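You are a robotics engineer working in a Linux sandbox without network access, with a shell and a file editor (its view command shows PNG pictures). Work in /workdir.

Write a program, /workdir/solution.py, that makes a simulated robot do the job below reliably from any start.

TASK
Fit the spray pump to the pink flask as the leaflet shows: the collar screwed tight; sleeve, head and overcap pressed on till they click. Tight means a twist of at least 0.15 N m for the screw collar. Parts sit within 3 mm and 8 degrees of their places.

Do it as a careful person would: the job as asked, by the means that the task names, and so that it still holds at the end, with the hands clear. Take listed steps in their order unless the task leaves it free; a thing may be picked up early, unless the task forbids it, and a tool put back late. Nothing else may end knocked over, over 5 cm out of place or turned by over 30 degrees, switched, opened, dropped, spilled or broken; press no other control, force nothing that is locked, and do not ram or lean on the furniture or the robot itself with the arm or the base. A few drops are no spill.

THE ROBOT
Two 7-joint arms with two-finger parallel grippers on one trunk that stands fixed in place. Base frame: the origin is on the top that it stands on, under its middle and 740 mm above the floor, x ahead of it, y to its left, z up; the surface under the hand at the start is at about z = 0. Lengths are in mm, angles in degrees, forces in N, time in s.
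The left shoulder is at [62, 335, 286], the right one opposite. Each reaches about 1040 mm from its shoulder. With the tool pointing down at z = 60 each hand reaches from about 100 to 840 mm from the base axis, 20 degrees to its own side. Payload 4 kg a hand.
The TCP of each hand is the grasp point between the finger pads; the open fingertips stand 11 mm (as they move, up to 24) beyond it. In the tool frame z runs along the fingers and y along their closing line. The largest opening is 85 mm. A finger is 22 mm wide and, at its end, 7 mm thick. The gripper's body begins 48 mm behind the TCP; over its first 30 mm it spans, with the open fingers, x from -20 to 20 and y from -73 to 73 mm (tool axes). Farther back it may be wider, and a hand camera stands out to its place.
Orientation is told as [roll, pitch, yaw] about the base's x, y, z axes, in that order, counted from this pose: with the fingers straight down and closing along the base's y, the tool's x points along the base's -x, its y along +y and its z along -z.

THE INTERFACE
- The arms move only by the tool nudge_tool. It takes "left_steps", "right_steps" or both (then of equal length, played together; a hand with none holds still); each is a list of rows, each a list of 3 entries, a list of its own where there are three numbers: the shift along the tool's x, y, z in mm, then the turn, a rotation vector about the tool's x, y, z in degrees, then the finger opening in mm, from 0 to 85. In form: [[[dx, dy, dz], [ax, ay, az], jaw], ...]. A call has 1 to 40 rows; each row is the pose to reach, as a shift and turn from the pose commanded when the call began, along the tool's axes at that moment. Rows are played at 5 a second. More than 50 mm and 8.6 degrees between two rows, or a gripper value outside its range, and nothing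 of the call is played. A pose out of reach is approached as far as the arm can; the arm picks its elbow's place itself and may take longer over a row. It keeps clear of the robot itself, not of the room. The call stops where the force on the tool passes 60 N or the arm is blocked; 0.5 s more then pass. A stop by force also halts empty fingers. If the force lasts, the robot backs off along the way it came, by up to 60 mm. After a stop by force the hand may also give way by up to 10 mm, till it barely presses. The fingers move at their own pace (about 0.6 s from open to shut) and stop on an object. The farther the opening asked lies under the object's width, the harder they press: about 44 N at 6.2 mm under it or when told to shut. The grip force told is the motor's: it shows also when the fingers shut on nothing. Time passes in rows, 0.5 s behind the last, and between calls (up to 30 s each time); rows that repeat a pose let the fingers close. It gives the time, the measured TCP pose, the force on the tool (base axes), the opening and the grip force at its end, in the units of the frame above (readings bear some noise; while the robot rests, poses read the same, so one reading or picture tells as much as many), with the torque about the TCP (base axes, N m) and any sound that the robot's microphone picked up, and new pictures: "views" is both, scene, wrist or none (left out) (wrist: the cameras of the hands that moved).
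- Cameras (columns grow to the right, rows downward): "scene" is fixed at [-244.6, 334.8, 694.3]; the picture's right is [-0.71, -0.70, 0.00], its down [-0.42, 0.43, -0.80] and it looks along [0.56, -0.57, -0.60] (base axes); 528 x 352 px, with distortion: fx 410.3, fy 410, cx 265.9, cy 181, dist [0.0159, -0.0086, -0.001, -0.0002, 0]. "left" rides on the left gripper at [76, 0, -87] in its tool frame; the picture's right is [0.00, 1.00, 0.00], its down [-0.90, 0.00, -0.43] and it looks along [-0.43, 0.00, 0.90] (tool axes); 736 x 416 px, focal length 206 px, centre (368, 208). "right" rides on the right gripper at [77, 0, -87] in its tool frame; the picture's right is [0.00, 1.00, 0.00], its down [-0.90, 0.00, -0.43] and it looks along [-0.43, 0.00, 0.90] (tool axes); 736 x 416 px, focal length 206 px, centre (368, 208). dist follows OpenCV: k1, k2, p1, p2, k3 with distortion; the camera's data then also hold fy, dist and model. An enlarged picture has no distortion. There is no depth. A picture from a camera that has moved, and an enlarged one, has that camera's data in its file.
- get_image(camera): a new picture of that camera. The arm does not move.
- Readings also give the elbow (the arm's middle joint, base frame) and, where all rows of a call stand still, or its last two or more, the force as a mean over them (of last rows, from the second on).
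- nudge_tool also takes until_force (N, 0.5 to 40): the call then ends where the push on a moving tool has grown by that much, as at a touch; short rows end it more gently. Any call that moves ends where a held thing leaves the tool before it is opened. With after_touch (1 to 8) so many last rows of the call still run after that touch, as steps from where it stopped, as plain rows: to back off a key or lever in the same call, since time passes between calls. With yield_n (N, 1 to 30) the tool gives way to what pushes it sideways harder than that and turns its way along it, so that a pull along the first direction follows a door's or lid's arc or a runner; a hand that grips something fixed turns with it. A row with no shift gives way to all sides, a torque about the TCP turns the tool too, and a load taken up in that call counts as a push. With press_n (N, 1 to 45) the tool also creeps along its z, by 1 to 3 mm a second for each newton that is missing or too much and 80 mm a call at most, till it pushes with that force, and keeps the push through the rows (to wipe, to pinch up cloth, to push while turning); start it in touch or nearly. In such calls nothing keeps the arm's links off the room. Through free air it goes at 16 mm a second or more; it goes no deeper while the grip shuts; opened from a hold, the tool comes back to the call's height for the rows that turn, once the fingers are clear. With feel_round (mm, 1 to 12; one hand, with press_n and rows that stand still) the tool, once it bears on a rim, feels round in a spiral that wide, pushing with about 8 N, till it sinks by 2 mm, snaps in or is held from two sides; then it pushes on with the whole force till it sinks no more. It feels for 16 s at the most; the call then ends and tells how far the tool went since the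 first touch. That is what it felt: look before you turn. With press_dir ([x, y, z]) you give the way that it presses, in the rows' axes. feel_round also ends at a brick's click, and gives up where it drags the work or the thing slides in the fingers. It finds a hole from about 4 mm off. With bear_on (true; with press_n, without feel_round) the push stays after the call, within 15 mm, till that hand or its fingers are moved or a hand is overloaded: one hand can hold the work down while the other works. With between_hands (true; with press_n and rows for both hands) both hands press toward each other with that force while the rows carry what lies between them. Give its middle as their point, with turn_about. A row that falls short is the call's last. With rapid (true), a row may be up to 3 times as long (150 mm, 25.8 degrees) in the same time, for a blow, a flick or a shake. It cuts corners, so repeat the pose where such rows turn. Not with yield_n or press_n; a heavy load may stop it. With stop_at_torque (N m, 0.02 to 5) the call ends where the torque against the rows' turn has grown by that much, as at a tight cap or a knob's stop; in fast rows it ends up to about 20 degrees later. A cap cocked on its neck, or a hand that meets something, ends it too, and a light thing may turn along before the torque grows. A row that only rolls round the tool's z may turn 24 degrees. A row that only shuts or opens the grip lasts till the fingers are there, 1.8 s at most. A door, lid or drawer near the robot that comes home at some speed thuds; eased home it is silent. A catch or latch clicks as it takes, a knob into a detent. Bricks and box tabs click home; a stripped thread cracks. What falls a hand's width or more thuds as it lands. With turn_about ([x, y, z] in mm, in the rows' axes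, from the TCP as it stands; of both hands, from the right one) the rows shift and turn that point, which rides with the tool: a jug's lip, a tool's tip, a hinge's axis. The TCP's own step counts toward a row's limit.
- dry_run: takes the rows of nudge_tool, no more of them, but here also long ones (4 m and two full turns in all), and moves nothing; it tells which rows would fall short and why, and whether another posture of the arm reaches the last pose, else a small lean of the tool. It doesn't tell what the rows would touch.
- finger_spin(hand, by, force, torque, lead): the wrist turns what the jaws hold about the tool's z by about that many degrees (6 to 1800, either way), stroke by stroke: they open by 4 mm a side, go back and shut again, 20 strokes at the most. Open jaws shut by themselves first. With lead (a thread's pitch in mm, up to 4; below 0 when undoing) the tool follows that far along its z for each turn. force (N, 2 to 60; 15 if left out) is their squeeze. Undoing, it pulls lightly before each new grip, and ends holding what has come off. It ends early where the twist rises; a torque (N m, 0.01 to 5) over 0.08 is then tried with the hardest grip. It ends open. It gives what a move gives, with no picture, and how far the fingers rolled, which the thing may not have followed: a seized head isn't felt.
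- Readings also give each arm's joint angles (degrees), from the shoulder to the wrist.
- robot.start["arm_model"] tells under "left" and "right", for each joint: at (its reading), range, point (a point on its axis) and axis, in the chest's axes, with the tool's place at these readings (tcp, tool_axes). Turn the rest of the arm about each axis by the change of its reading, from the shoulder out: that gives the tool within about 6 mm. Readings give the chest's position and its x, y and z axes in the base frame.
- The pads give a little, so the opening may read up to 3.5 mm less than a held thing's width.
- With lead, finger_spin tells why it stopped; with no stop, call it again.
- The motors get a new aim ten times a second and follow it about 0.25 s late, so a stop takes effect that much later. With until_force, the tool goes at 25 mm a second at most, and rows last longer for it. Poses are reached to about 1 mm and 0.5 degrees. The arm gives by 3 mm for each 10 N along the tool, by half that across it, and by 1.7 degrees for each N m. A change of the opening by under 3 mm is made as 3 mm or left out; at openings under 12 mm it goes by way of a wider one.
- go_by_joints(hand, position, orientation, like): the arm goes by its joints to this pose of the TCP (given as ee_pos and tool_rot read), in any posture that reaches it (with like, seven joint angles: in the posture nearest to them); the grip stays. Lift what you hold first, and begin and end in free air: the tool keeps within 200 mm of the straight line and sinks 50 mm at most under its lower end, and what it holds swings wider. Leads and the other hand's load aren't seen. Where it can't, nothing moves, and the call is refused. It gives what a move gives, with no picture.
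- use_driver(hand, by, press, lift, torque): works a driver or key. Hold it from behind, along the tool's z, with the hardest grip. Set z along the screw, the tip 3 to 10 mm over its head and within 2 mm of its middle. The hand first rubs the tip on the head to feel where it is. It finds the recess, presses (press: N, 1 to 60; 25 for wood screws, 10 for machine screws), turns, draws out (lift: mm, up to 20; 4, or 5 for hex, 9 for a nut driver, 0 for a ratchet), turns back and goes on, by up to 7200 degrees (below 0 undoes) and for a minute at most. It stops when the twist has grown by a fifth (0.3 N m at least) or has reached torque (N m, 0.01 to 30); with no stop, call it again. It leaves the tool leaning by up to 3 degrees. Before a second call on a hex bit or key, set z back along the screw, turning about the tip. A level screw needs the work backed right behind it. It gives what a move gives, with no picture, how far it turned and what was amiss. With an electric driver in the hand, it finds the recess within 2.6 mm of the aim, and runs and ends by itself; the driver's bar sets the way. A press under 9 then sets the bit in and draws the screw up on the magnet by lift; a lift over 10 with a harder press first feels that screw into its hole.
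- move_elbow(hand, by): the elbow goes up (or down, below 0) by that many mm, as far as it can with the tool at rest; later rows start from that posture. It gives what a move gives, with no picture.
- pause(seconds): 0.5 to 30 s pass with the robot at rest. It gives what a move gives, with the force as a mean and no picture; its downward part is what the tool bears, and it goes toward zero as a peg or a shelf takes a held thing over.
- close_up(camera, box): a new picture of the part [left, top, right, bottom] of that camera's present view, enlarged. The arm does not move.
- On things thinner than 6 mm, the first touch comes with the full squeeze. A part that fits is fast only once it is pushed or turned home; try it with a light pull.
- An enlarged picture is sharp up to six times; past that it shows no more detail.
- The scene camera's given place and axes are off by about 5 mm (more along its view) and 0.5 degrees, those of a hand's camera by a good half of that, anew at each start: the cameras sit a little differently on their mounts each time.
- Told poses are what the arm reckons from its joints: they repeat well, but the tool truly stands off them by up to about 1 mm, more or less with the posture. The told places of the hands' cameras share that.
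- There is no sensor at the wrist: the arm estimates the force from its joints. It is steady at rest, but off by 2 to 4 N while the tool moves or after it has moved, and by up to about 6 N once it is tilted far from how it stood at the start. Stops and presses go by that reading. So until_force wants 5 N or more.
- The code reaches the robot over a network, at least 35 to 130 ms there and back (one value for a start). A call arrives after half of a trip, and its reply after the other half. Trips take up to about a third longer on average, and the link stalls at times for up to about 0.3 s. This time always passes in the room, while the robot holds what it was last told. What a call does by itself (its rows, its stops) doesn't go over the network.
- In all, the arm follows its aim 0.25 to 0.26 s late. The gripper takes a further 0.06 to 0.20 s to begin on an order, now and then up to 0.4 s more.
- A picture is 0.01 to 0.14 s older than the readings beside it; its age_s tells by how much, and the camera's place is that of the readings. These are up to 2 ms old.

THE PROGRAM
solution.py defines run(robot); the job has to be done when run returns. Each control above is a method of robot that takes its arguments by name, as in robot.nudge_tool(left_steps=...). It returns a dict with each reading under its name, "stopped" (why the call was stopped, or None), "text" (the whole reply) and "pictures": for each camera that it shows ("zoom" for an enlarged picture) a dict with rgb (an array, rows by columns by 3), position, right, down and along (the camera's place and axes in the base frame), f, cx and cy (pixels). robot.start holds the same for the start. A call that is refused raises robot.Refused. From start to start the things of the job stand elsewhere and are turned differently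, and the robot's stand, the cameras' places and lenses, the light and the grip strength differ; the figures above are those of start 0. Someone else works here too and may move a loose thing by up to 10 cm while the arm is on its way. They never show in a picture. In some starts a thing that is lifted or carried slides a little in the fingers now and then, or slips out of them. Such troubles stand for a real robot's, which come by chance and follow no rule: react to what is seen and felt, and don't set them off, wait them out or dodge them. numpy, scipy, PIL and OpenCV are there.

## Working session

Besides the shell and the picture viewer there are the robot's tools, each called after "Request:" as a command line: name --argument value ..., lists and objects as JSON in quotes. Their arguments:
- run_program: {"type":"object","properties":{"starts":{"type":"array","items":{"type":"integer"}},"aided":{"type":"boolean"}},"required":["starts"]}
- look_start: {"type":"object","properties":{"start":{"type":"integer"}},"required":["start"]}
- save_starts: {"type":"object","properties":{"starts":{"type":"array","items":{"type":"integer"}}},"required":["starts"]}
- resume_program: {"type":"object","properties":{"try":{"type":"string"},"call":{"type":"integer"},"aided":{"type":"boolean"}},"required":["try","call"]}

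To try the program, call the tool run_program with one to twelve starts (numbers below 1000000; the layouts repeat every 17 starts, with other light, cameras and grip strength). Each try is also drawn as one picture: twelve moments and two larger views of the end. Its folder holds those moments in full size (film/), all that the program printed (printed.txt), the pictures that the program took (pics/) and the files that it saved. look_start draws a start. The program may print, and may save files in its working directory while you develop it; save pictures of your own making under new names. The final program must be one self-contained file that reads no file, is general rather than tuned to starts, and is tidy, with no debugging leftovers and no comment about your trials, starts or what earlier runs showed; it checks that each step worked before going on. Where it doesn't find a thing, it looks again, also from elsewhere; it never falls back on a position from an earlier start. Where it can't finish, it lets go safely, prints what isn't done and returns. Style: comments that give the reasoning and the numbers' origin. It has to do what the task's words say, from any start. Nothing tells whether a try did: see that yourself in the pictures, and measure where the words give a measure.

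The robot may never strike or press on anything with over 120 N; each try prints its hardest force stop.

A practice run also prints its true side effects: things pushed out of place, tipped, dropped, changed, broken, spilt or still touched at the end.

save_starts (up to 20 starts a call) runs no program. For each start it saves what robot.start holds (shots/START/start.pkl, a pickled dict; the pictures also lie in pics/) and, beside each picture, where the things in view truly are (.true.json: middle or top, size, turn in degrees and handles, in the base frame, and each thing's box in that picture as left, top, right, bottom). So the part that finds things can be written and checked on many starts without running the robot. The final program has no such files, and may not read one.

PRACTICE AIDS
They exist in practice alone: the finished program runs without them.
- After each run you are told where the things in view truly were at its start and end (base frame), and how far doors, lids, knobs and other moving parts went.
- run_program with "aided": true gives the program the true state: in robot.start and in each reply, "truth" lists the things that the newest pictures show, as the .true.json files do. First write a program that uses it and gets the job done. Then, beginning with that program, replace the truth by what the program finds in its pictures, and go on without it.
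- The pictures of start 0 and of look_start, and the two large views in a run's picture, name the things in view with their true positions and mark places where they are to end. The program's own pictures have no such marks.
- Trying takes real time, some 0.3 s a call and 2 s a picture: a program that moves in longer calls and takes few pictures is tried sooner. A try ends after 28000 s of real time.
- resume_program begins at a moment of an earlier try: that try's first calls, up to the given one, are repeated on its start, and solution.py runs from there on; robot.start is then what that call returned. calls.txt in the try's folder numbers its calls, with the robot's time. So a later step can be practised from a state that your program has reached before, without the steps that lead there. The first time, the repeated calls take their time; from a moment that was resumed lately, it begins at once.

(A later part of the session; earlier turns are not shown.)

```bash
cd /workdir; cat src/00_head.py src/10_solids.py src/20_things.py
```

```text
"""Fit the spray pump to the pink flask, in the order of the leaflet."""

import copy
import heapq
import itertools
from collections import namedtuple

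import cv2
import numpy as np
from scipy.ndimage import map_coordinates
from scipy.optimize import least_squares, minimize
from scipy.spatial.transform import Rotation


class Trouble(Exception):
    """A step did not come out as planned."""


class Missing(Exception):
    """A thing can't be found, so that trying again is no use."""


# ---------------------------------------------------------------------------
# Solids
# ---------------------------------------------------------------------------

UP = np.array([0.0, 0.0, 1.0])


def unit(v):
    v = np.asarray(v, float)
    return v / (np.linalg.norm(v, axis=-1, keepdims=True) + 1e-12)


def turn(axis, degrees):
    """Rotation matrix about an axis."""
    return Rotation.from_rotvec(unit(axis) * degrees, degrees=True).as_matrix()


def angle(a, b):
    return float(np.degrees(np.arccos(np.clip(unit(a) @ unit(b), -1, 1))))


def heading(degrees, elevation=0.0):
    a, e = np.radians(degrees), np.radians(elevation)
    return np.array([np.cos(a) * np.cos(e), np.sin(a) * np.cos(e), np.sin(e)])


def azimuth(v):
    return float(np.degrees(np.arctan2(v[1], v[0])))


def wrap(degrees):
    return (degrees + 180.0) % 360.0 - 180.0


def swing(a, b):
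    """The least rotation that takes direction a to direction b."""
    n = np.cross(a, b)
    if np.linalg.norm(n) < 1e-9:
        n = frame_about(a)[:, 0]
    return turn(n, angle(a, b))


def frame_about(z):
    """Some right-handed frame (columns) whose third axis is z."""
    x = unit(np.cross(UP if abs(z[2]) < 0.9 else [0.0, 1.0, 0.0], z))
    return np.column_stack([x, np.cross(z, x), z])


class Box:
    """A block, given by its least and greatest corner in a frame of its own."""

    def __init__(self, low, high, origin=(0, 0, 0), axes=np.eye(3)):
        low, high = np.array(low, float), np.array(high, float)
        self.axes = axes
        self.half = np.abs(high - low) / 2
        self.centre = np.asarray(origin, float) + axes @ (low + high) / 2
        extent = np.abs(axes) @ self.half
        self.least, self.most = self.centre - extent, self.centre + extent
        self.size = 2 * np.linalg.norm(self.half)

    def moved(self, origin, axes):
        return Box(-self.half, self.half, origin + axes @ self.centre, axes @ self.axes)

    def carry(self, points, other):
        """Where points on it go when it takes the other's place."""
        return other.centre + (points - self.centre) @ self.axes @ other.axes.T

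    def corners(self):
        signs = np.array(list(itertools.product((-1, 1), repeat=3)))
        return self.centre + (signs * self.half) @ self.axes.T

    def surface(self, spacing):
        counts = np.ceil(2 * self.half / spacing).astype(int) + 1
        lattice = np.stack(np.meshgrid(*(np.linspace(-1, 1, n) for n in counts)), -1).reshape(-1, 3)
        return self.centre + (lattice[np.abs(lattice).max(1) == 1] * self.half) @ self.axes.T

    def distance(self, points):
        q = np.abs((points - self.centre) @ self.axes) - self.half
        return np.linalg.norm(np.maximum(q, 0), axis=-1) + np.minimum(q.max(-1), 0)

    def blocks(self, points, ends):
        """Which of the lines from the points to the ends pass through it."""
        o = (points - self.centre) @ self.axes
        d = (ends - points) @ self.axes + 1e-12
        t0, t1 = (-self.half - o) / d, (self.half - o) / d
        enter, leave = np.minimum(t0, t1).max(-1), np.maximum(t0, t1).min(-1)
        return (enter < leave) & (leave > 0) & (enter < 1)

    def edges(self, eye, spacing):
        """The edges that face the eye: points, tangents, outward directions and weights."""
        e, basis, rows = (eye - self.centre) @ self.axes, np.eye(3), []
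        for k, a, b in itertools.product(range(3), (-1, 1), (-1, 1)):
            sides = np.array([a * basis[k - 1], b * basis[k - 2]])
            facing = (sides @ e > np.abs(sides) @ self.half).sum()
            if facing:
                for t in np.arange(spacing / 2 - self.half[k], self.half[k], spacing):
                    rows.append([*(sides.sum(0) * self.half + t * basis[k]), *basis[k],
                                 *sides.sum(0), 1 / facing])
        rows = np.reshape(rows, (-1, 10))
        points, tangents, outward = (rows[:, i:i + 3] @ self.axes.T for i in (0, 3, 6))
        return points + self.centre, tangents, outward, rows[:, 9]


class Shape:
    """A turned solid.

    The profile is a closed line of (radius, height, weight) that runs up the
    outside and down the inside. The weight tells how plainly the ring at that
    corner shows where it is no outline.
    """

    def __init__(self, profile):
        profile = np.array(profile, float)
        self.start, self.weight = profile[:, :2], profile[:, 2]
        self.end = np.roll(self.start, -1, axis=0)
        along = unit(self.end - self.start)
        self.normal = np.column_stack([along[:, 1], -along[:, 0]])
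        self.radius = self.start[:, 0].max()
        self.low, self.high = self.start[:, 1].min(), self.start[:, 1].max()
        self.outer = (self.normal[:, 0] > 0.3) & (self.start[:, 0] + self.end[:, 0] > 0)
        # The area of its side view, and that area's middle height.
        (r0, h0), (r1, h1) = self.start[self.outer].T, self.end[self.outer].T
        strips = (r0 + r1) * (h1 - h0)
        self.area, self.middle = strips.sum(), strips @ (h0 + h1) / 2 / strips.sum()

    def radius_at(self, height):
        return self.start[self.outer & (self.start[:, 1] <= height), 0][-1]


class Piece:
    """A turned solid at a place: foot is its height 0, axis points to its top."""

    def __init__(self, shape, foot, axis=UP):
        self.shape, self.foot, self.axis = shape, np.array(foot, float), unit(axis)
        ends = np.array([self.at(shape.low), self.at(shape.high)])
        extent = shape.radius * np.sqrt(np.maximum(1 - self.axis ** 2, 0))
        self.least, self.most = ends.min(0) - extent, ends.max(0) + extent
        self.size = np.hypot(2 * shape.radius, shape.high - shape.low)

    def at(self, height):
        return self.foot + height * self.axis

    @property
    def centre(self):
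        return self.at(self.shape.middle)

    @property
    def tilt(self):
        return angle(self.axis, UP)

    def moved(self, origin, axes):
        return Piece(self.shape, origin + axes @ self.foot, axes @ self.axis)

    def shifted(self, by):
        return Piece(self.shape, self.foot + by, self.axis)

    def flipped(self):
        return Piece(self.shape, self.at(self.shape.high), -self.axis)

    def carry(self, points, other):
        return other.foot + (points - self.foot) @ swing(self.axis, other.axis).T

    def seen_from(self, origin, axes):
        return Piece(self.shape, axes.T @ (self.foot - origin), axes.T @ self.axis)

    def rings(self, count=12):
        """Points round each corner of the profile."""
        a = np.arange(count) * 2 * np.pi / count
        ring = np.column_stack([np.cos(a), np.sin(a), 0 * a]) @ frame_about(self.axis).T
        return np.concatenate([self.at(h) + r * ring for r, h in self.shape.start if r > 0])

    def distance(self, points):
        """Distance to its outside, taken as a stack of cylinders."""
        h = (points - self.foot) @ self.axis
        r = np.sqrt(np.maximum(((points - self.foot) ** 2).sum(-1) - h * h, 0))
        best = np.full(h.shape, np.inf)
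        shape = self.shape
        for (r0, h0), (r1, h1) in zip(shape.start[shape.outer], shape.end[shape.outer]):
            dr, dh = r - max(r0, r1), np.maximum(h0 - h, h - h1)
            outside = np.hypot(np.maximum(dr, 0), np.maximum(dh, 0))
            best = np.minimum(best, outside + np.minimum(np.maximum(dr, dh), 0))
        return best

    def blocks(self, points, ends):
        """Which of the lines from the points to the ends meet its surface."""
        axes = frame_about(self.axis)
        o, d = (points - self.foot) @ axes, (ends - points) @ axes + 1e-12
        oo, od, dd = [(u[:, :2] * v[:, :2]).sum(1)[:, None] for u, v in ((o, o), (o, d), (d, d))]
        oz, dz = o[:, 2:], d[:, 2:]
        (r0, h0), (r1, h1) = self.shape.start.T, self.shape.end.T
        flat = h0 == h1
        t = (h0[flat] - oz) / dz
        r = np.sqrt(np.maximum(oo + 2 * t * od + t * t * dd, 0))
        hit = ((t > 0) & (t < 1) & ((r - r0[flat]) * (r - r1[flat]) < 0)).any(1)
        # On a cone the radius is linear in the height, which makes a quadratic in t.
        r0, h0, r1, h1 = (v[~flat & (r0 + r1 > 0)] for v in (r0, h0, r1, h1))
        slope = (r1 - r0) / (h1 - h0)
        k0, k1 = r0 + slope * (oz - h0), slope * dz
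        a, b, c = dd - k1 * k1 + 1e-12, od - k0 * k1, oo - k0 * k0
        real = b * b > a * c
        root = np.sqrt(np.where(real, b * b - a * c, 0))
        for t in ((-b - root) / a, (-b + root) / a):
            h = oz + t * dz
            hit |= (real & (t > 0) & (t < 1) & ((h - h0) * (h - h1) < 0)).any(1)
        return hit

    def edges(self, eye, spacing):
        """As for a box: the rings at the profile's corners, and the side lines."""
        shape, axes = self.shape, frame_about(self.axis)
        e = (eye - self.foot) @ axes
        toward, reach = np.arctan2(e[1], e[0]), np.hypot(e[0], e[1]) + 1e-9
        rows = []
        corner_normal = unit(shape.normal + np.roll(shape.normal, 1, axis=0))
        for (r, h), (nr, nh), weight in zip(shape.start, corner_normal, shape.weight):
            if r > 0:
                n = max(10, int(2 * np.pi * r / spacing))
                a = toward + (np.arange(n) + 0.5) * 2 * np.pi / n
                c, s, one = np.cos(a), np.sin(a), np.ones(n)
                rows.append(np.column_stack([r * c, r * s, h * one, -s, c, 0 * one,
                                             nr * c, nr * s, nh * one, weight * one]))
        for i in np.flatnonzero(shape.outer):
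            (r0, h0), (r1, h1), (nr, nh) = shape.start[i], shape.end[i], shape.normal[i]
            # A cone's side lines are where its surface lies edge-on to the eye.
            cos = (r0 - nh / nr * (e[2] - h0)) / reach
            n = int(np.hypot(r1 - r0, h1 - h0) / spacing)
            if abs(cos) < 1 and n:
                k, one = (np.arange(n) + 0.5) / n, np.ones(n)
                r, h = r0 + k * (r1 - r0), h0 + k * (h1 - h0)
                for a in (toward - np.arccos(cos), toward + np.arccos(cos)):
                    c, s = np.cos(a) * one, np.sin(a) * one
                    rows.append(np.column_stack([r * c, r * s, h, -nh * c, -nh * s, nr * one,
                                                 nr * c, nr * s, nh * one, 0.7 * one]))
        rows = np.concatenate(rows)
        points, tangents, outward = (rows[:, i:i + 3] @ axes.T for i in (0, 3, 6))
        points += self.foot
        lifted = points + 0.05 * outward
        keep = ~self.blocks(lifted, eye)
        lifted = lifted[keep]
        outline = ~self.blocks(lifted, 2 * lifted - eye)
        weight = np.where(outline, 1.0, rows[keep, 9])
        used = weight > 0
        return points[keep][used], tangents[keep][used], outward[keep][used], weight[used]


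# ---------------------------------------------------------------------------
# The things of the job, as measured in enlarged pictures
# ---------------------------------------------------------------------------

class Part:
    """A part of the pump. Heights on the part count from its foot.

    seat:    its foot's height over the flask's rim when it is home
    bands:   from and to which height the pads can take it, the best first
    free:    how much of its foot the fingers must leave free, to put it on
    let_go:  how far over its seat it is let go
    """

    def __init__(self, name, colour, profile, seat, bands, free, let_go):
        self.name, self.colour, self.shape = name, colour, Shape(profile)
        self.seat, self.bands, self.free, self.let_go = seat, bands, free, let_go


SEAL = Part("seal", "red",
            [(6.6, 0, 1), (7.3, 0.8, 0), (7.3, 8, 0), (11, 8, 0.3), (11, 10, 0.4),
             (6.3, 10, 0.3), (5.3, 9, 0.7), (5.3, 0, 1)],
            seat=-8, bands=[(8, 10), (0.8, 8)], free=4.5, let_go=4.5)
BODY = Part("pump body", "white",
            [(0, 0, 0), (1.1, 0, 0), (1.8, 2, 0), (1.8, 60, 0), (2.8, 60, 0), (5, 65, 0), (5, 90, 0),
             (10.6, 90, 0.5), (10.6, 92, 0.5), (4.8, 92, 0.7), (3.7, 90.6, 0.6), (3.7, 66, 0), (0, 66, 0)],
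            seat=-88, bands=[(90, 92), (65, 90)], free=66, let_go=4)
SPRING = Part("spring", "grey", [(0, 0, 0), (3.1, 0, 0), (3.1, 18, 0), (0, 18, 0)],
              seat=-22, bands=[(0, 18)], free=9, let_go=18.5)
PISTON = Part("piston", "blue",
              [(0, 0, 0), (2.6, 0, 0), (3.45, 1, 0), (3.45, 6, 0.3), (2, 8, 0), (2, 27, 0),
               (1.2, 28, 0.2), (0, 28, 0)],
              seat=-4, bands=[(8, 27)], free=14, let_go=0)
COLLAR = Part("collar", "black",
              [(12, 0, 0.5), (13.65, 0, 0.5), (13.65, 20, 0.5), (7, 20, 0.4), (7, 25, 0.7),
               (2.65, 25, 0.8), (2.65, 17, 0.5), (12, 17, 0)],
              seat=-13, bands=[(0, 20)], free=4, let_go=7)
SLEEVE = Part("sleeve", "gold",
              [(14.2, 0, 0.7), (15.85, 0, 0.7), (15.85, 21.7, 0.2), (15.1, 22.5, 0.6),
               (7.85, 22.5, 0.9), (7.85, 20.5, 0.7), (14.2, 20.5, 0)],
              seat=-13, bands=[(0, 21.7)], free=5, let_go=2)
HEAD = Part("head", "white",
            [(3.3, 0, 1), (6.5, 0, 0.5), (6.5, 13, 0.5), (5.5, 14, 0.5), (0, 14, 0),
             (0, 8, 0), (2.3, 8, 0), (2.3, 1, 0)],
            seat=16, bands=[(0, 13)], free=2, let_go=2)
OVERCAP = Part("overcap", "crimson",
               [(16.5, 0, 0.7), (18.6, 0, 0.7), (18.6, 39.5, 0.5), (17.1, 41, 0.5), (0, 41, 0),
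                (0, 39, 0), (16.5, 39, 0)],
               seat=-4, bands=[(0, 39.5)], free=5, let_go=2)
PARTS = (SEAL, BODY, SPRING, PISTON, COLLAR, SLEEVE, HEAD, OVERCAP)

# The flask's neck, with the rim at height 0, and the rim's height over the table.
NECK = Shape([(7.5, -15, 0), (11.2, -15, 0), (11.2, -0.6, 0), (10.6, 0, 0.4), (8.1, 0, 0.3), (7.5, -0.6, 1)])
RIM = 108.0


class Fixture:
    """A larger thing, as boxes that stand on the table with their length along x.

    faces:   the boxes that it is known by, with their colours
    rest:    further boxes that the hands have to keep off
    floors:  how high the floors of its sockets lie
    """

    def __init__(self, name, faces, rest=(), floors=()):
        self.name, self.faces, self.floors = name, faces, floors
        self.boxes = [box for box, _ in faces] + list(rest)

    def stood(self, x, y, yaw):
        return [box.moved(np.array([x, y, 0.0]), turn(UP, yaw)) for box in self.boxes]


# The flask in its stand, which is bolted down by a tab at each end.
FLASK = Fixture("flask", [(Box((-25, -18, 36), (25, 18, 93)), "pink"), (Box((-45, -36, 0), (45, 36, 36)), "wood")],
                [Box((-66, -12, 0), (66, 12, 7))])
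PUMP_HOLDER = Fixture("pump holder", [(Box((-92, -28, 0), (92, 28, 20)), "wood"),
                                      (Box((-92, -28, 20), (-46, 28, 82)), "wood")], floors=(8, 16))
CLOSURE_HOLDER = Fixture("closure holder", [(Box((-100, -28, 0), (100, 28, 12)), "wood")],
                         [Box((-87, -14.5, 12), (87, 14.5, 17))])
HOLDERS = (PUMP_HOLDER, CLOSURE_HOLDER)
# An A3 board that leans back, toward +y, with bare table before it. It is placed by colour
# alone, so the hands keep off a wider board, as well as off its foot and its prop.
LEAN = (0, -96, 0), turn((1, 0, 0), 62)
LEAFLET = Fixture("leaflet", [(Box((-210, 0, -2), (210, 299, 0), *LEAN), "print"),
                              (Box((-210, -140, -1), (210, -100, 0)), "table")],
                  [Box((-250, 0, -8), (250, 310, 0), *LEAN), Box((-230, -96, 0), (230, 105, 6)),
                   Box((-230, 0, 0), (230, 105, 170))])
TABLE = Box((-2000, -2000, -100), (2000, 2000, 0))
# The flask stands amid a table of 1500 x 850, and a wall may stand at its far edge or its ends.
WALLS = Fixture("walls", [], [Box((-900, 420, 0), (900, 520, 1500)), Box((-845, -430, 0), (-745, 520, 1500)),
                              Box((745, -430, 0), (845, 520, 1500))])
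# The robot's post, its plate, and the feet of the arms.
TRUNK = [Box((-35, -35, 0), (35, 35, 1200)), Box((-70, -70, 0), (70, 70, 25)),
         Box((10, 280, 0), (110, 380, 200)), Box((10, -380, 0), (110, -280, 200))]
```

```bash
cd /workdir; cat src/30_sight.py src/35_finding.py src/37_parts.py
```

```text
# ---------------------------------------------------------------------------
# Fitting solids to pictures
# ---------------------------------------------------------------------------

# The edge response that a wrong fit collects in an ordinary picture.
CHANCE = 0.2


class View:
    """A picture with its camera; solids are the things known to hide others in it."""

    def __init__(self, rgb, eye, axes, focal, centre, solids=()):
        self.rgb, self.eye, self.axes = rgb, eye, axes
        self.focal, self.centre, self.solids = focal, np.array(centre, float), list(solids)
        self.table, self.cache = None, {}

    @staticmethod
    def of(picture):
        axes = np.column_stack([picture[name] for name in ("right", "down", "along")])
        # The camera's data count from the picture's corner, arrays from a pixel's middle.
        return View(np.asarray(picture["rgb"]), np.array(picture["position"], float), axes,
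                    picture["f"], (picture["cx"] - 0.5, picture["cy"] - 0.5))

    def but(self, **changes):
        view = copy.copy(self)
        view.__dict__.update(changes)
        return view

    def corrected(self, error):
        """With the camera shifted (mm) and turned (degrees) along its own axes."""
        spin = Rotation.from_rotvec(error[3:], degrees=True).as_matrix()
        return self.but(eye=self.eye + self.axes @ error[:3], axes=self.axes @ spin)

    def behind(self, solids):
        return self.but(solids=self.solids + list(solids))

    def repainted(self, rgb):
        return self.but(rgb=rgb, cache={})

    def project(self, points):
        q = (np.asarray(points, float) - self.eye) @ self.axes
        return q[..., :2] / np.maximum(q[..., 2:], 1.0) * self.focal + self.centre

    def ray(self, pixel):
        return unit((np.asarray(pixel) - self.centre) / self.focal @ self.axes[:, :2].T + self.axes[:, 2])

    def on_level(self, pixel, z):
        ray = self.ray(pixel)
        return self.eye + ray * (z - self.eye[2]) / np.minimum(ray[..., 2:], -1e-3)

    def scale(self, point):
        """Pixels to the millimetre at a point."""
        return self.focal / max((point - self.eye) @ self.axes[:, 2], 1.0)

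    def holds(self, pixels, border=0):
        size = np.array(self.rgb.shape[1::-1])
        return ((pixels >= border) & (pixels <= size - 1 - border)).all(-1)

    def hidden(self, points):
        out = np.zeros(len(points), bool)
        # The lines end short of the eye, which sits in the camera's own housing.
        ends = self.eye + 25 * unit(points - self.eye)
        for solid in self.solids:
            out |= solid.blocks(points, ends)
        return out

    def shrunk(self, by):
        key = ("shrunk", by)
        if key not in self.cache:
            h, w = self.rgb.shape[:2]
            whole = self.rgb[:h - h % by, :w - w % by].astype(np.float32)
            self.cache[key] = cv2.resize(whole, (w // by, h // by), interpolation=cv2.INTER_AREA), {}
        rgb, cache = self.cache[key]
        return self.but(rgb=rgb, cache=cache, focal=self.focal / by,
                        centre=(self.centre + 0.5) / by - 0.5)

    def edge_field(self):
        """Per pixel, the cosine and sine of twice the edge's direction, scaled to
        about 1 on any clear edge. A matching edge so counts for a fit, a crossing
        one against it, and clutter for nothing."""
        if "edges" not in self.cache:
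            # The square root lifts the edges of dark things.
            image = cv2.GaussianBlur(np.sqrt(self.rgb.astype(np.float32) + 4), (0, 0), 1.0)
            gx, gy = (cv2.Sobel(image, cv2.CV_32F, *d, scale=1 / 8) for d in ((1, 0), (0, 1)))
            xx, yy, xy = (gx * gx).sum(2), (gy * gy).sum(2), (gx * gy).sum(2)
            # Most of a picture is plain, so its median gradient is the grain.
            grain = 6 * np.median(xx + yy) + 0.03 ** 2
            peak = cv2.dilate(xx + yy, np.ones((5, 5), np.uint8)) + grain
            self.cache["edges"] = np.dstack([(xx - yy) / peak, 2 * xy / peak])
        return self.cache["edges"]


class Trace:
    """The edges of a piece as a view should show them."""

    def __init__(self, view, piece, spacing):
        points, tangents, outward, weight = piece.edges(view.eye, spacing)
        pixels = view.project(points)
        keep = view.holds(pixels, 2) & ~view.hidden(points + 0.3 * outward)
        self.view, self.piece = view, piece
        self.points, self.pixels = points[keep], pixels[keep]
        along = view.project(self.points + 0.1 * tangents[keep]) - self.pixels
        # An edge counts by the length that it shows, in mm.
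        shown = np.linalg.norm(along, axis=1) / (0.1 * view.scale(piece.centre))
        self.weight = weight[keep] * np.minimum(shown, 1) * spacing
        self.normals = unit(along[:, ::-1] * [1, -1])
        nx, ny = self.normals.T
        self.doubled = np.column_stack([nx * nx - ny * ny, 2 * nx * ny])

    def response(self, offsets):
        """How well the picture has each edge at these offsets (px) across it."""
        at = (self.pixels[:, None] + offsets[:, None] * self.normals[:, None]).astype(np.float32)
        field = cv2.remap(self.view.edge_field(), at, None, cv2.INTER_LINEAR)
        return (field * self.doubled[:, None]).sum(2)

    def misses(self, reach):
        """How far off (px) the best edge within reach lies, and how clear it is."""
        offsets = np.arange(-reach - 0.5, reach + 0.6, 0.5)
        response = self.response(offsets)
        best = 1 + np.argmax((response * np.exp(-0.5 * (offsets / reach) ** 2))[:, 1:-1], axis=1)
        before, peak, after = (response[np.arange(len(best)), best + i] for i in (-1, 0, 1))
        between = (after - before) / np.maximum(4 * peak - 2 * before - 2 * after, 1e-3)
        return offsets[best] + 0.5 * np.clip(between, -1, 1), np.maximum(peak, 0)

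    def shift_scores(self, reach):
        """The summed response for every shift of the whole trace by up to reach px."""
        field = np.pad(self.view.edge_field(), ((reach, reach), (reach, reach), (0, 0)))
        scores = np.zeros((2 * reach + 1, 2 * reach + 1), np.float32)
        factors = (self.doubled * self.weight[:, None]).astype(np.float32)
        for (u, v), factor in zip(np.rint(self.pixels).astype(int), factors):
            scores += field[v:v + 2 * reach + 1, u:u + 2 * reach + 1] @ factor
        return cv2.GaussianBlur(scores, (0, 0), 0.7)


def at_scale(view, piece, millimetres):
    """The view, shrunk till a pixel spans about so much at the piece."""
    return view.shrunk(max(1, int(round(view.scale(piece.centre) * millimetres))))


def spacing_for(piece):
    return float(np.clip(piece.size / 35, 0.5, 1.2))


def scores(views, piece, shifts, coarse=0.35):
    """How well all views together show a piece at each of the shifts. It works on
    pixels that are coarse mm wide."""
    total = np.zeros(len(shifts))
    for view in views:
        view = at_scale(view, piece, coarse)
        trace = Trace(view, piece, 1.3 * spacing_for(piece))
        moves = view.project(piece.centre + shifts) - view.project(piece.centre)
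        reach = int(np.abs(moves).max()) + 2
        at = (moves + reach).astype(np.float32)[:, None]
        table = trace.shift_scores(reach)
        total += np.concatenate([cv2.remap(table, chunk, None, cv2.INTER_LINEAR)[:, 0]
                                 for chunk in np.array_split(at, len(at) // 30000 + 1)])
        total -= CHANCE * trace.weight.sum()
    return total


def search(views, piece, shifts, coarse=0.35):
    """The piece at the best of the shifts, and its score."""
    total = scores(views, piece, shifts, coarse)
    return piece.shifted(shifts[np.argmax(total)]), total.max()


def refine(scene, spread, start=None, reaches=(0.9, 0.6, 0.4, 0.3, 0.3)):
    """Gauss-Newton fit of some numbers to the edges in the pictures.

    scene(numbers) gives pairs of a view and a piece. The numbers are expected
    at zero, give or take the spread; reaches are in mm.
    """
    spread = np.asarray(spread, float)
    x = np.zeros(len(spread)) if start is None else np.array(start, float)
    for reach in reaches:
        normal, pull = np.diag(spread ** -2), -x * spread ** -2
        varied = [scene(x + 0.01 * step) for step in np.eye(len(x))]
        for i, (view, piece) in enumerate(scene(x)):
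            small = at_scale(view, piece, 0.15)
            trace = Trace(small, piece, spacing_for(piece))
            if not len(trace.points):
                continue
            scale = small.scale(piece.centre)
            miss, clear = trace.misses(max(reach * scale, 1.5))
            miss /= scale
            base, slopes = view.project(trace.points), []
            for other_view, other in (pairs[i] for pairs in varied):
                moved = other_view.project(piece.carry(trace.points, other))
                slopes.append(((moved - base) * trace.normals).sum(1))
            slopes = np.array(slopes).T / (0.01 * view.scale(piece.centre))
            # A millimetre of clear edge is good to about 0.4 mm; strays fade out.
            weight = trace.weight * clear / (1 + (2 * miss / reach) ** 2) / 0.4 ** 2
            normal += slopes.T @ (slopes * weight[:, None])
            pull += slopes.T @ (miss * weight)
        x += np.linalg.solve(normal, pull)
    return x


def support(views, piece):
    """The share of a piece's edges that the views show, and a score for comparing
    poses, in which an edge that is missing counts against."""
    found = expected = 0.0
    for view in views:
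        small = at_scale(view, piece, 0.2)
        trace = Trace(small, piece, spacing_for(piece))
        if len(trace.points):
            slack = max(0.2 * small.scale(piece.centre), 0.8)
            found += trace.weight @ trace.response(np.linspace(-slack, slack, 5)).max(1)
            expected += trace.weight.sum()
    return found / max(expected, 8.0), found - 1.5 * CHANCE * expected


def nudged(piece, x, axes=np.eye(3)):
    """The piece, shifted by x[:3] along the axes, and tipped about its middle: by x[3]
    about the third axis, as far as that lies across it, and by x[4] the other way."""
    across = np.cross(piece.axis, axes[:, 2])
    across = unit(across) if np.linalg.norm(across) > 1e-3 else axes[:, 0]
    tip = x[3] * np.cross(across, piece.axis) + x[4] * across
    axis = Rotation.from_rotvec(tip, degrees=True).apply(piece.axis)
    return Piece(piece.shape, piece.centre + axes @ x[:3] - piece.shape.middle * axis, axis)


def grid(*spans, step):
    ranges = [np.linspace(-span, span, 2 * int(span / step) + 1) * (span >= step) for span in spans]
    return np.stack(np.meshgrid(*ranges), -1).reshape(-1, len(spans))


# ---------------------------------------------------------------------------
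# Telling things by colour and shape
# ---------------------------------------------------------------------------

# Ranges of log(red / green), log(blue / green) and log(brightness), each less
# that of the teal table. That takes out the light and the camera's colour cast.
COLOURS = {
    "table": ((-0.3, 0.16), (-0.12, 0.12), (-3, 3)),
    "wood": ((0.47, 0.8), (-0.5, -0.2), (-3, 3)),
    "pink": ((0.58, 1.2), (0.02, 0.4), (-3, 3)),
    "crimson": ((0.75, 3), (0.08, 2), (-3, 3)),
    "red": ((0.85, 2), (-0.4, -0.04), (-3, 3)),
    "gold": ((-0.2, 1.1), (-3, -0.52), (-3, 3)),
    "blue": ((-0.5, 0.3), (0.2, 1), (-3, 3)),
    "white": ((0.2, 0.5), (-0.15, 0.13), (0.1, 3)),
    "black": ((0.2, 0.5), (-0.1, 0.13), (-3, 0.1)),
    "grey": ((0.16, 0.5), (-0.12, 0.13), (-3, 3)),
}
# The colourless ones, ranked by how easily they are mistaken.
PALE = {"black": 1, "white": 2, "grey": 3}


def tints(rgb):
    logs = np.log(cv2.GaussianBlur(rgb.astype(np.float32), (0, 0), 0.8) + 6)
    return np.dstack([logs[..., 0] - logs[..., 1], logs[..., 2] - logs[..., 1], logs.max(2)])


def table_tint(rgb):
    """The table's tint in a picture, or None if it shows too little of it."""
    tint = tints(rgb)
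    teal = (tint[..., 0] < -0.18) & (np.abs(tint[..., 1]) < 0.2)
    return np.median(tint[teal], axis=0) if teal.mean() > 0.1 else None


def coloured(view, colour):
    if "tints" not in view.cache:
        view.cache["tints"] = tints(view.rgb) - view.table
    low, high = np.array(COLOURS[colour]).T
    return ((view.cache["tints"] > low) & (view.cache["tints"] < high)).all(2)


def disc(view, point, millimetres):
    size = 2 * max(int(round(millimetres * view.scale(point) / 2)), 1) + 1
    return cv2.getStructuringElement(cv2.MORPH_ELLIPSE, (size, size))


def sampled(view, image, points):
    """An image's values where the points fall, and which of them fall on it."""
    pixels = view.project(points)
    inside = view.holds(pixels) & ((points - view.eye) @ view.axes[:, 2] > 1)
    values = np.zeros(len(points))
    values[inside] = map_coordinates(image.astype(np.float32, copy=False), pixels[inside].T[::-1], order=1)
    return values, inside


def evidence(view, colour):
    """Per pixel: 1 for the colour, -1 for bare table, and a little against for the rest."""
    if colour not in view.cache:
        if colour == "print":
            # Walls and floor are as white as the leaflet, but have no pink drawings.
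            paper, ink = coloured(view, "white"), coloured(view, "pink")
            drawn = ink & (cv2.blur(paper.astype(np.float32), (25, 25)) > 0.3)
            near = cv2.distanceTransform((~drawn).astype(np.uint8), cv2.DIST_L2, 3) < 0.25 * view.focal
            mask = near & ~coloured(view, "table") & ~coloured(view, "wood")
        else:
            mask = coloured(view, colour)
        marks = np.where(mask, 1, np.where(coloured(view, "table"), -1, -0.2))
        view.cache[colour] = cv2.GaussianBlur(marks.astype(np.float32), (0, 0), 1.5)
    return view.cache[colour]


def agreement(views, colour, points):
    """For each point, the mean evidence for a colour in the views that have it in the picture."""
    values, seen = np.sum([sampled(view, evidence(view, colour), points) for view in views], axis=0)
    return values / (seen + 0.3)


def place_fixture(fixture, views, area, taken=(), facing=None):
    """Where a fixture stands within an area of points (x, y), as (x, y, yaw), and how
    well that agrees with the views. It can't stand inside solids that are taken, and
    its front, toward -y, may have to face a point."""
    def merit(places, spacing):
        c, s = np.cos(np.radians(places[:, 2:])), np.sin(np.radians(places[:, 2:]))
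        total = []
        for box, colour in fixture.faces:
            x, y, z = box.surface(spacing).T
            points = np.stack([places[:, :1] + c * x - s * y, places[:, 1:2] + s * x + c * y, 0 * c + z], -1)
            flat = points.reshape(-1, 3)
            value = agreement(views, colour, flat)
            for solid in taken:
                value[solid.distance(flat) < 0] = -1
            total.append(value.reshape(len(places), -1).mean(1))
        return np.mean(total, axis=0)

    box, colour = fixture.faces[0]
    middles = agreement(views, colour, np.column_stack([area, np.full(len(area), box.centre[2])]))
    seeds = area[np.argsort(-middles)[:max(int((middles > 0.3).sum()), 1)]]
    places = np.array([(*seed, yaw) for seed in seeds for yaw in range(0, 360, 10)], float)
    if facing is not None:
        bearing = np.degrees(np.arctan2(*(places[:, :2] - facing[:2]).T[::-1]))
        places = places[np.abs(wrap(places[:, 2] + 90 - bearing)) < 70]
    size = box.half.max()
    rough, fits = merit(places, size / 2), []
    for _ in range(4):
        start = places[np.argmax(rough)]
        fit = minimize(lambda place: -merit(place[None], size / 6)[0], start, method="Nelder-Mead",
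                       options=dict(initial_simplex=start + np.vstack([np.zeros(3), np.diag([6, 6, 4])]),
                                    xatol=0.2, fatol=1e-3))
        fits.append((-fit.fun, tuple(fit.x)))
        # The next start is a different answer, such as the same place turned end for end.
        rough[(np.linalg.norm(places[:, :2] - start[:2], axis=1) < size / 2)
              & (np.abs(wrap(places[:, 2] - start[2])) < 45)] = -9
    score, place = max(fits)
    return np.array(place), score


def refine_fixture(fixture, views, place, off=5.0):
    """The place of a fixture to about half a millimetre, by the edges of its wooden blocks.
    It may be off by so many mm to begin with."""
    def scene(x):
        boxes = fixture.stood(*(place + x))
        return [(view.behind(other for other in boxes if other is not box), box)
                for view in views for box, (_, colour) in zip(boxes, fixture.faces) if colour == "wood"]

    return place + refine(scene, [off, off, off / 2], reaches=np.geomspace(1.2 * off, 0.9, 6))


def calibrate(views, rim):
    """A camera's error on its mount and the rim's place, from its pictures of the neck;
    None if too few of them agree."""
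    seen = []
    for view in views:
        neck, _ = search([view], Piece(NECK, rim), grid(12, 12, 0, step=0.3))
        if support([view], neck)[0] > 0.33:
            seen.append((view, view.project(neck.foot)))
    # The mount is good to about 3 mm and 0.3 degrees, and each centre to 0.3 mm.
    spread = np.array([3, 3, 3, 0.3, 0.3, 0.3, 15, 15])

    def misses(x):
        return np.array([(view.corrected(x[:6]).project(rim + [*x[6:], 0]) - pixel) / view.scale(rim)
                         for view, pixel in seen])

    while len(seen) >= 4:
        x = least_squares(lambda x: np.append(misses(x) / 0.3, x / spread), np.zeros(8), method="lm").x
        worst = np.linalg.norm(misses(x), axis=1)
        if worst.max() < 1:
            x = refine(lambda x: [(view.corrected(x[:6]), Piece(NECK, rim + [*x[6:], 0])) for view, _ in seen],
                       spread, x)
            return x[:6], rim + [*x[6:], 0]
        del seen[np.argmax(worst)]
    return None


def blobs(view, part, wood):
    """Where the part's colour shows, as pairs of a misfit in size and a point.
    Whatever lies on the view's solids is left out, and wood may bear the part."""
    height, width = view.rgb.shape[:2]
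    if "covered" not in view.cache:
        pixels = np.stack(np.meshgrid(np.arange(2, width, 4), np.arange(2, height, 4)), -1)
        covered = view.hidden(view.on_level(pixels.reshape(-1, 2), 1)).reshape(pixels.shape[:2])
        covered = cv2.dilate(covered.astype(np.uint8), np.ones((3, 3), np.uint8))
        view.cache["covered"] = cv2.resize(covered, (width, height), interpolation=cv2.INTER_NEAREST) > 0
    mask = (coloured(view, part.colour) & ~view.cache["covered"]).astype(np.uint8)
    # Close the gaps between the spring's turns, then wipe out the fringes of edges.
    brush = disc(view, view.on_level((width / 2, height / 2), 0), 2.5)
    mask = cv2.morphologyEx(cv2.morphologyEx(mask, cv2.MORPH_CLOSE, brush), cv2.MORPH_OPEN, brush)
    _, labels, stats, middles = cv2.connectedComponentsWithStats(mask)
    ground = coloured(view, "table") | coloured(view, "wood")
    shape, found = part.shape, []
    for label, (area, pixel) in enumerate(zip(stats[1:, cv2.CC_STAT_AREA], middles[1:]), 1):
        above = min(shape.radius, shape.middle)
        sight = view.on_level(pixel, np.arange(100, above, -1.0)[:, None])
        borne = [box.distance(sight - above * UP) < 0 for box in wood]
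        point = sight[np.argmax(np.any(borne + [np.arange(len(sight)) == len(sight) - 1], axis=0))]
        size = area / view.scale(point) ** 2 * (view.ray(pixel) @ view.axes[:, 2])
        misfit = abs(np.log(size / np.sqrt(shape.area * np.pi * shape.radius ** 2)))
        # A part has table or wood all round it. Shade and glare, which have no colour
        # either, lie against something else.
        near = cv2.dilate((labels == label).astype(np.uint8), brush)
        rim = cv2.dilate(near, brush, iterations=2) > near
        misfit += (4 if part.colour in PALE else 1) * (1 - ground[rim].sum() / (rim.sum() + 1))
        if misfit < 3:
            found.append((misfit, point))
    return found


def sightings(views, parts, wood):
    """For each part, the places where it may be, the likeliest first."""
    seen = {part: [blob for view in views for blob in blobs(view, part, wood)] for part in parts}
    places = {}
    # The plainest parts choose first, and the others are unlikely to lie in the same place.
    for part in sorted(parts, key=lambda part: (PALE.get(part.colour, 0),
                                                min((misfit for misfit, _ in seen[part]), default=0))):
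        found = [(misfit + 2 * any(np.linalg.norm((point - spots[0])[:2]) < other.shape.radius + 8
                                   for other, spots in places.items() if spots), point)
                 for misfit, point in seen[part]]
        places[part] = []
        for _, point in sorted(found, key=lambda entry: entry[0]):
            if all(np.linalg.norm(point - known) > 20 for known in places[part]):
                places[part].append(point)
    return places


def for_fitting(part, view, point):
    """The view to fit a part in. For the spring, its thin wire is made into a solid."""
    if part is not SPRING:
        return view
    image = cv2.GaussianBlur(np.sqrt(view.rgb.astype(np.float32) + 4), (0, 0), 1.0)
    brush = disc(view, point, 2.6)
    thin = cv2.morphologyEx(image, cv2.MORPH_CLOSE, brush) - cv2.morphologyEx(image, cv2.MORPH_OPEN, brush)
    return view.repainted((14 * np.tanh(np.linalg.norm(thin, axis=2, keepdims=True) / 4)) ** 2 * np.ones(3))


def settled(views, piece, tips):
    """A piece that is about right, fitted to the views. tips tells by how many degrees
    it may be off: turned about the vertical, and tipped."""
    reach = max(piece.size / 2 * np.radians(max(tips)), 0.5)
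    for reaches in ((reach, 0.7 * reach), (0.7, 0.5, 0.4, 0.3)):
        piece, _ = search(views, piece, grid(2, 2, 2, step=0.3))
        piece = nudged(piece, refine(lambda x: [(view, nudged(piece, x)) for view in views],
                                     [2, 2, 2, *tips], reaches=reaches))
    return piece


Answer = namedtuple("Answer", "score support piece")


def recognise(part, views, point, levels):
    """How the part lies near a point, with its lowest spot on one of the levels: the
    best answer, and then the one that has it turned end for end."""
    shape = part.shape
    views = [for_fitting(part, view, point) for view in views]
    coarse = float(np.clip(Piece(shape, point).size / 45, 0.35, 0.9))

    def answer(piece, tips):
        piece = settled(views, piece, tips)
        share, score = support(views, piece)
        # A part that stands or lies flat is likelier than one that leans.
        return Answer(score + 0.12 * abs(score) * (tips[1] < 1), share, piece), tips

    def answers(axes, tips):
        tried = []
        for axis in axes:
            piece = Piece(shape, point - shape.middle * axis, axis)
            for drop in np.array(levels) - piece.rings(24)[:, 2].min():
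                tried.append(search(views, piece.shifted(drop * UP), grid(18, 18, 0, step=coarse), coarse))
        return [answer(piece, tips) for piece, _ in sorted(tried, key=lambda entry: -entry[1])[:4]]

    found = answers([UP, -UP], (0.02, 0.02))
    if max(entry.support for entry, _ in found) < 0.6:
        found += answers([heading(bearing) for bearing in range(0, 360, 8)], (5, 0.02))
        found += answers([heading(bearing, elevation) for elevation in range(-83, 84, 11)
                          for bearing in np.arange(0, 360, 11 / np.cos(np.radians(elevation)))], (6, 6))
    best, tips = max(found, key=lambda entry: entry[0].score)
    flipped, _ = answer(best.piece.flipped(), tips)
    return sorted([best, flipped], key=lambda entry: -entry.score)


def colour_share(part, views, piece):
    """How much of what shows of a piece has the part's colour, or glares."""
    shape, shares = piece.shape, []
    middles = Shape(np.column_stack([(shape.start + shape.end) / 2 + 0.2 * shape.normal, shape.weight]))
    points = Piece(middles, piece.foot, piece.axis).rings(24)
    for view in views:
        mask = coloured(view, part.colour) | (view.rgb.min(2) > 225)
        values, inside = sampled(view, mask, points)
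        shares += list(values[inside & ~view.behind([piece]).hidden(points)])
    return np.mean(shares) if shares else 0.0


def fit_in_hand(part, views, held, tool, stack):
    """Fits a held part and the pieces under it to the same pictures, so that the
    cameras' errors drop out of the way from the one to the other.

    The first view is the holding hand's own, tool has that hand's axes, and the
    stack ends with the piece that the part goes onto. Gives the held piece, its
    support, and by how much that last piece stands off its place.
    """
    def showing(view, piece, pieces):
        return view.behind(other for other in pieces if other is not piece)

    offsets = []
    for view in views:
        shifts = grid(4, 4, 0, step=0.25) @ view.axes.T
        total = sum(scores([showing(view, piece, stack + [held])], piece, shifts) for piece in stack)
        offsets.append(shifts[np.argmax(total - 0.7 * (shifts ** 2).sum(1))])
    views = [view.but(eye=view.eye + offsets[0] - offset) for view, offset in zip(views, offsets)]
    painted = [for_fitting(part, view, held.centre) for view in views]

    # Between flat pads it can only slide along them, and tip about their closing line.
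    axes = tool[:, [2, 0, 1]]
    slides = grid(14, 10, 1.1, step=0.35) @ axes.T
    tried = []
    for tip in (0, 2, 4, 7, 10, 14, 18, 24, 30, 37, 45):
        for sign in {1, -1 if tip else 1}:
            piece, score = search(painted, nudged(held, np.array([0, 0, 0, sign * tip, 0]), axes), slides)
            tried.append((score - 0.15 * tip - 0.4 * np.linalg.norm(piece.centre - held.centre), piece))
    held = max(tried, key=lambda entry: entry[0])[1]

    def scene(x):
        piece = nudged(held, x, axes)
        under = [other.shifted(offsets[0] + x[5:8] + [*x[8:10], 0] * np.array(other is stack[-1]))
                 for other in stack]
        pairs = []
        for view, paint, shift in zip(views, painted, x[10:].reshape(-1, 3)):
            pairs.append((paint.but(eye=view.eye + shift).behind(under), piece))
            pairs += [(showing(view.but(eye=view.eye + shift), other, under + [piece]), other) for other in under]
        return pairs

    spread = [2, 2, 0.5, 4, 0.5] + [1, 1, 0.7] + [0.2, 0.2] + [0.2] * 3 + [1] * 3 * (len(views) - 1)
    x = refine(scene, spread, reaches=(1.2, 0.9, 0.6, 0.4, 0.3, 0.3))
    pairs = scene(x)[::len(stack) + 1]
    piece = pairs[0][1]
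    return piece, support([view for view, _ in pairs], piece)[0], offsets[0] + x[5:8] + [*x[8:10], 0]
```

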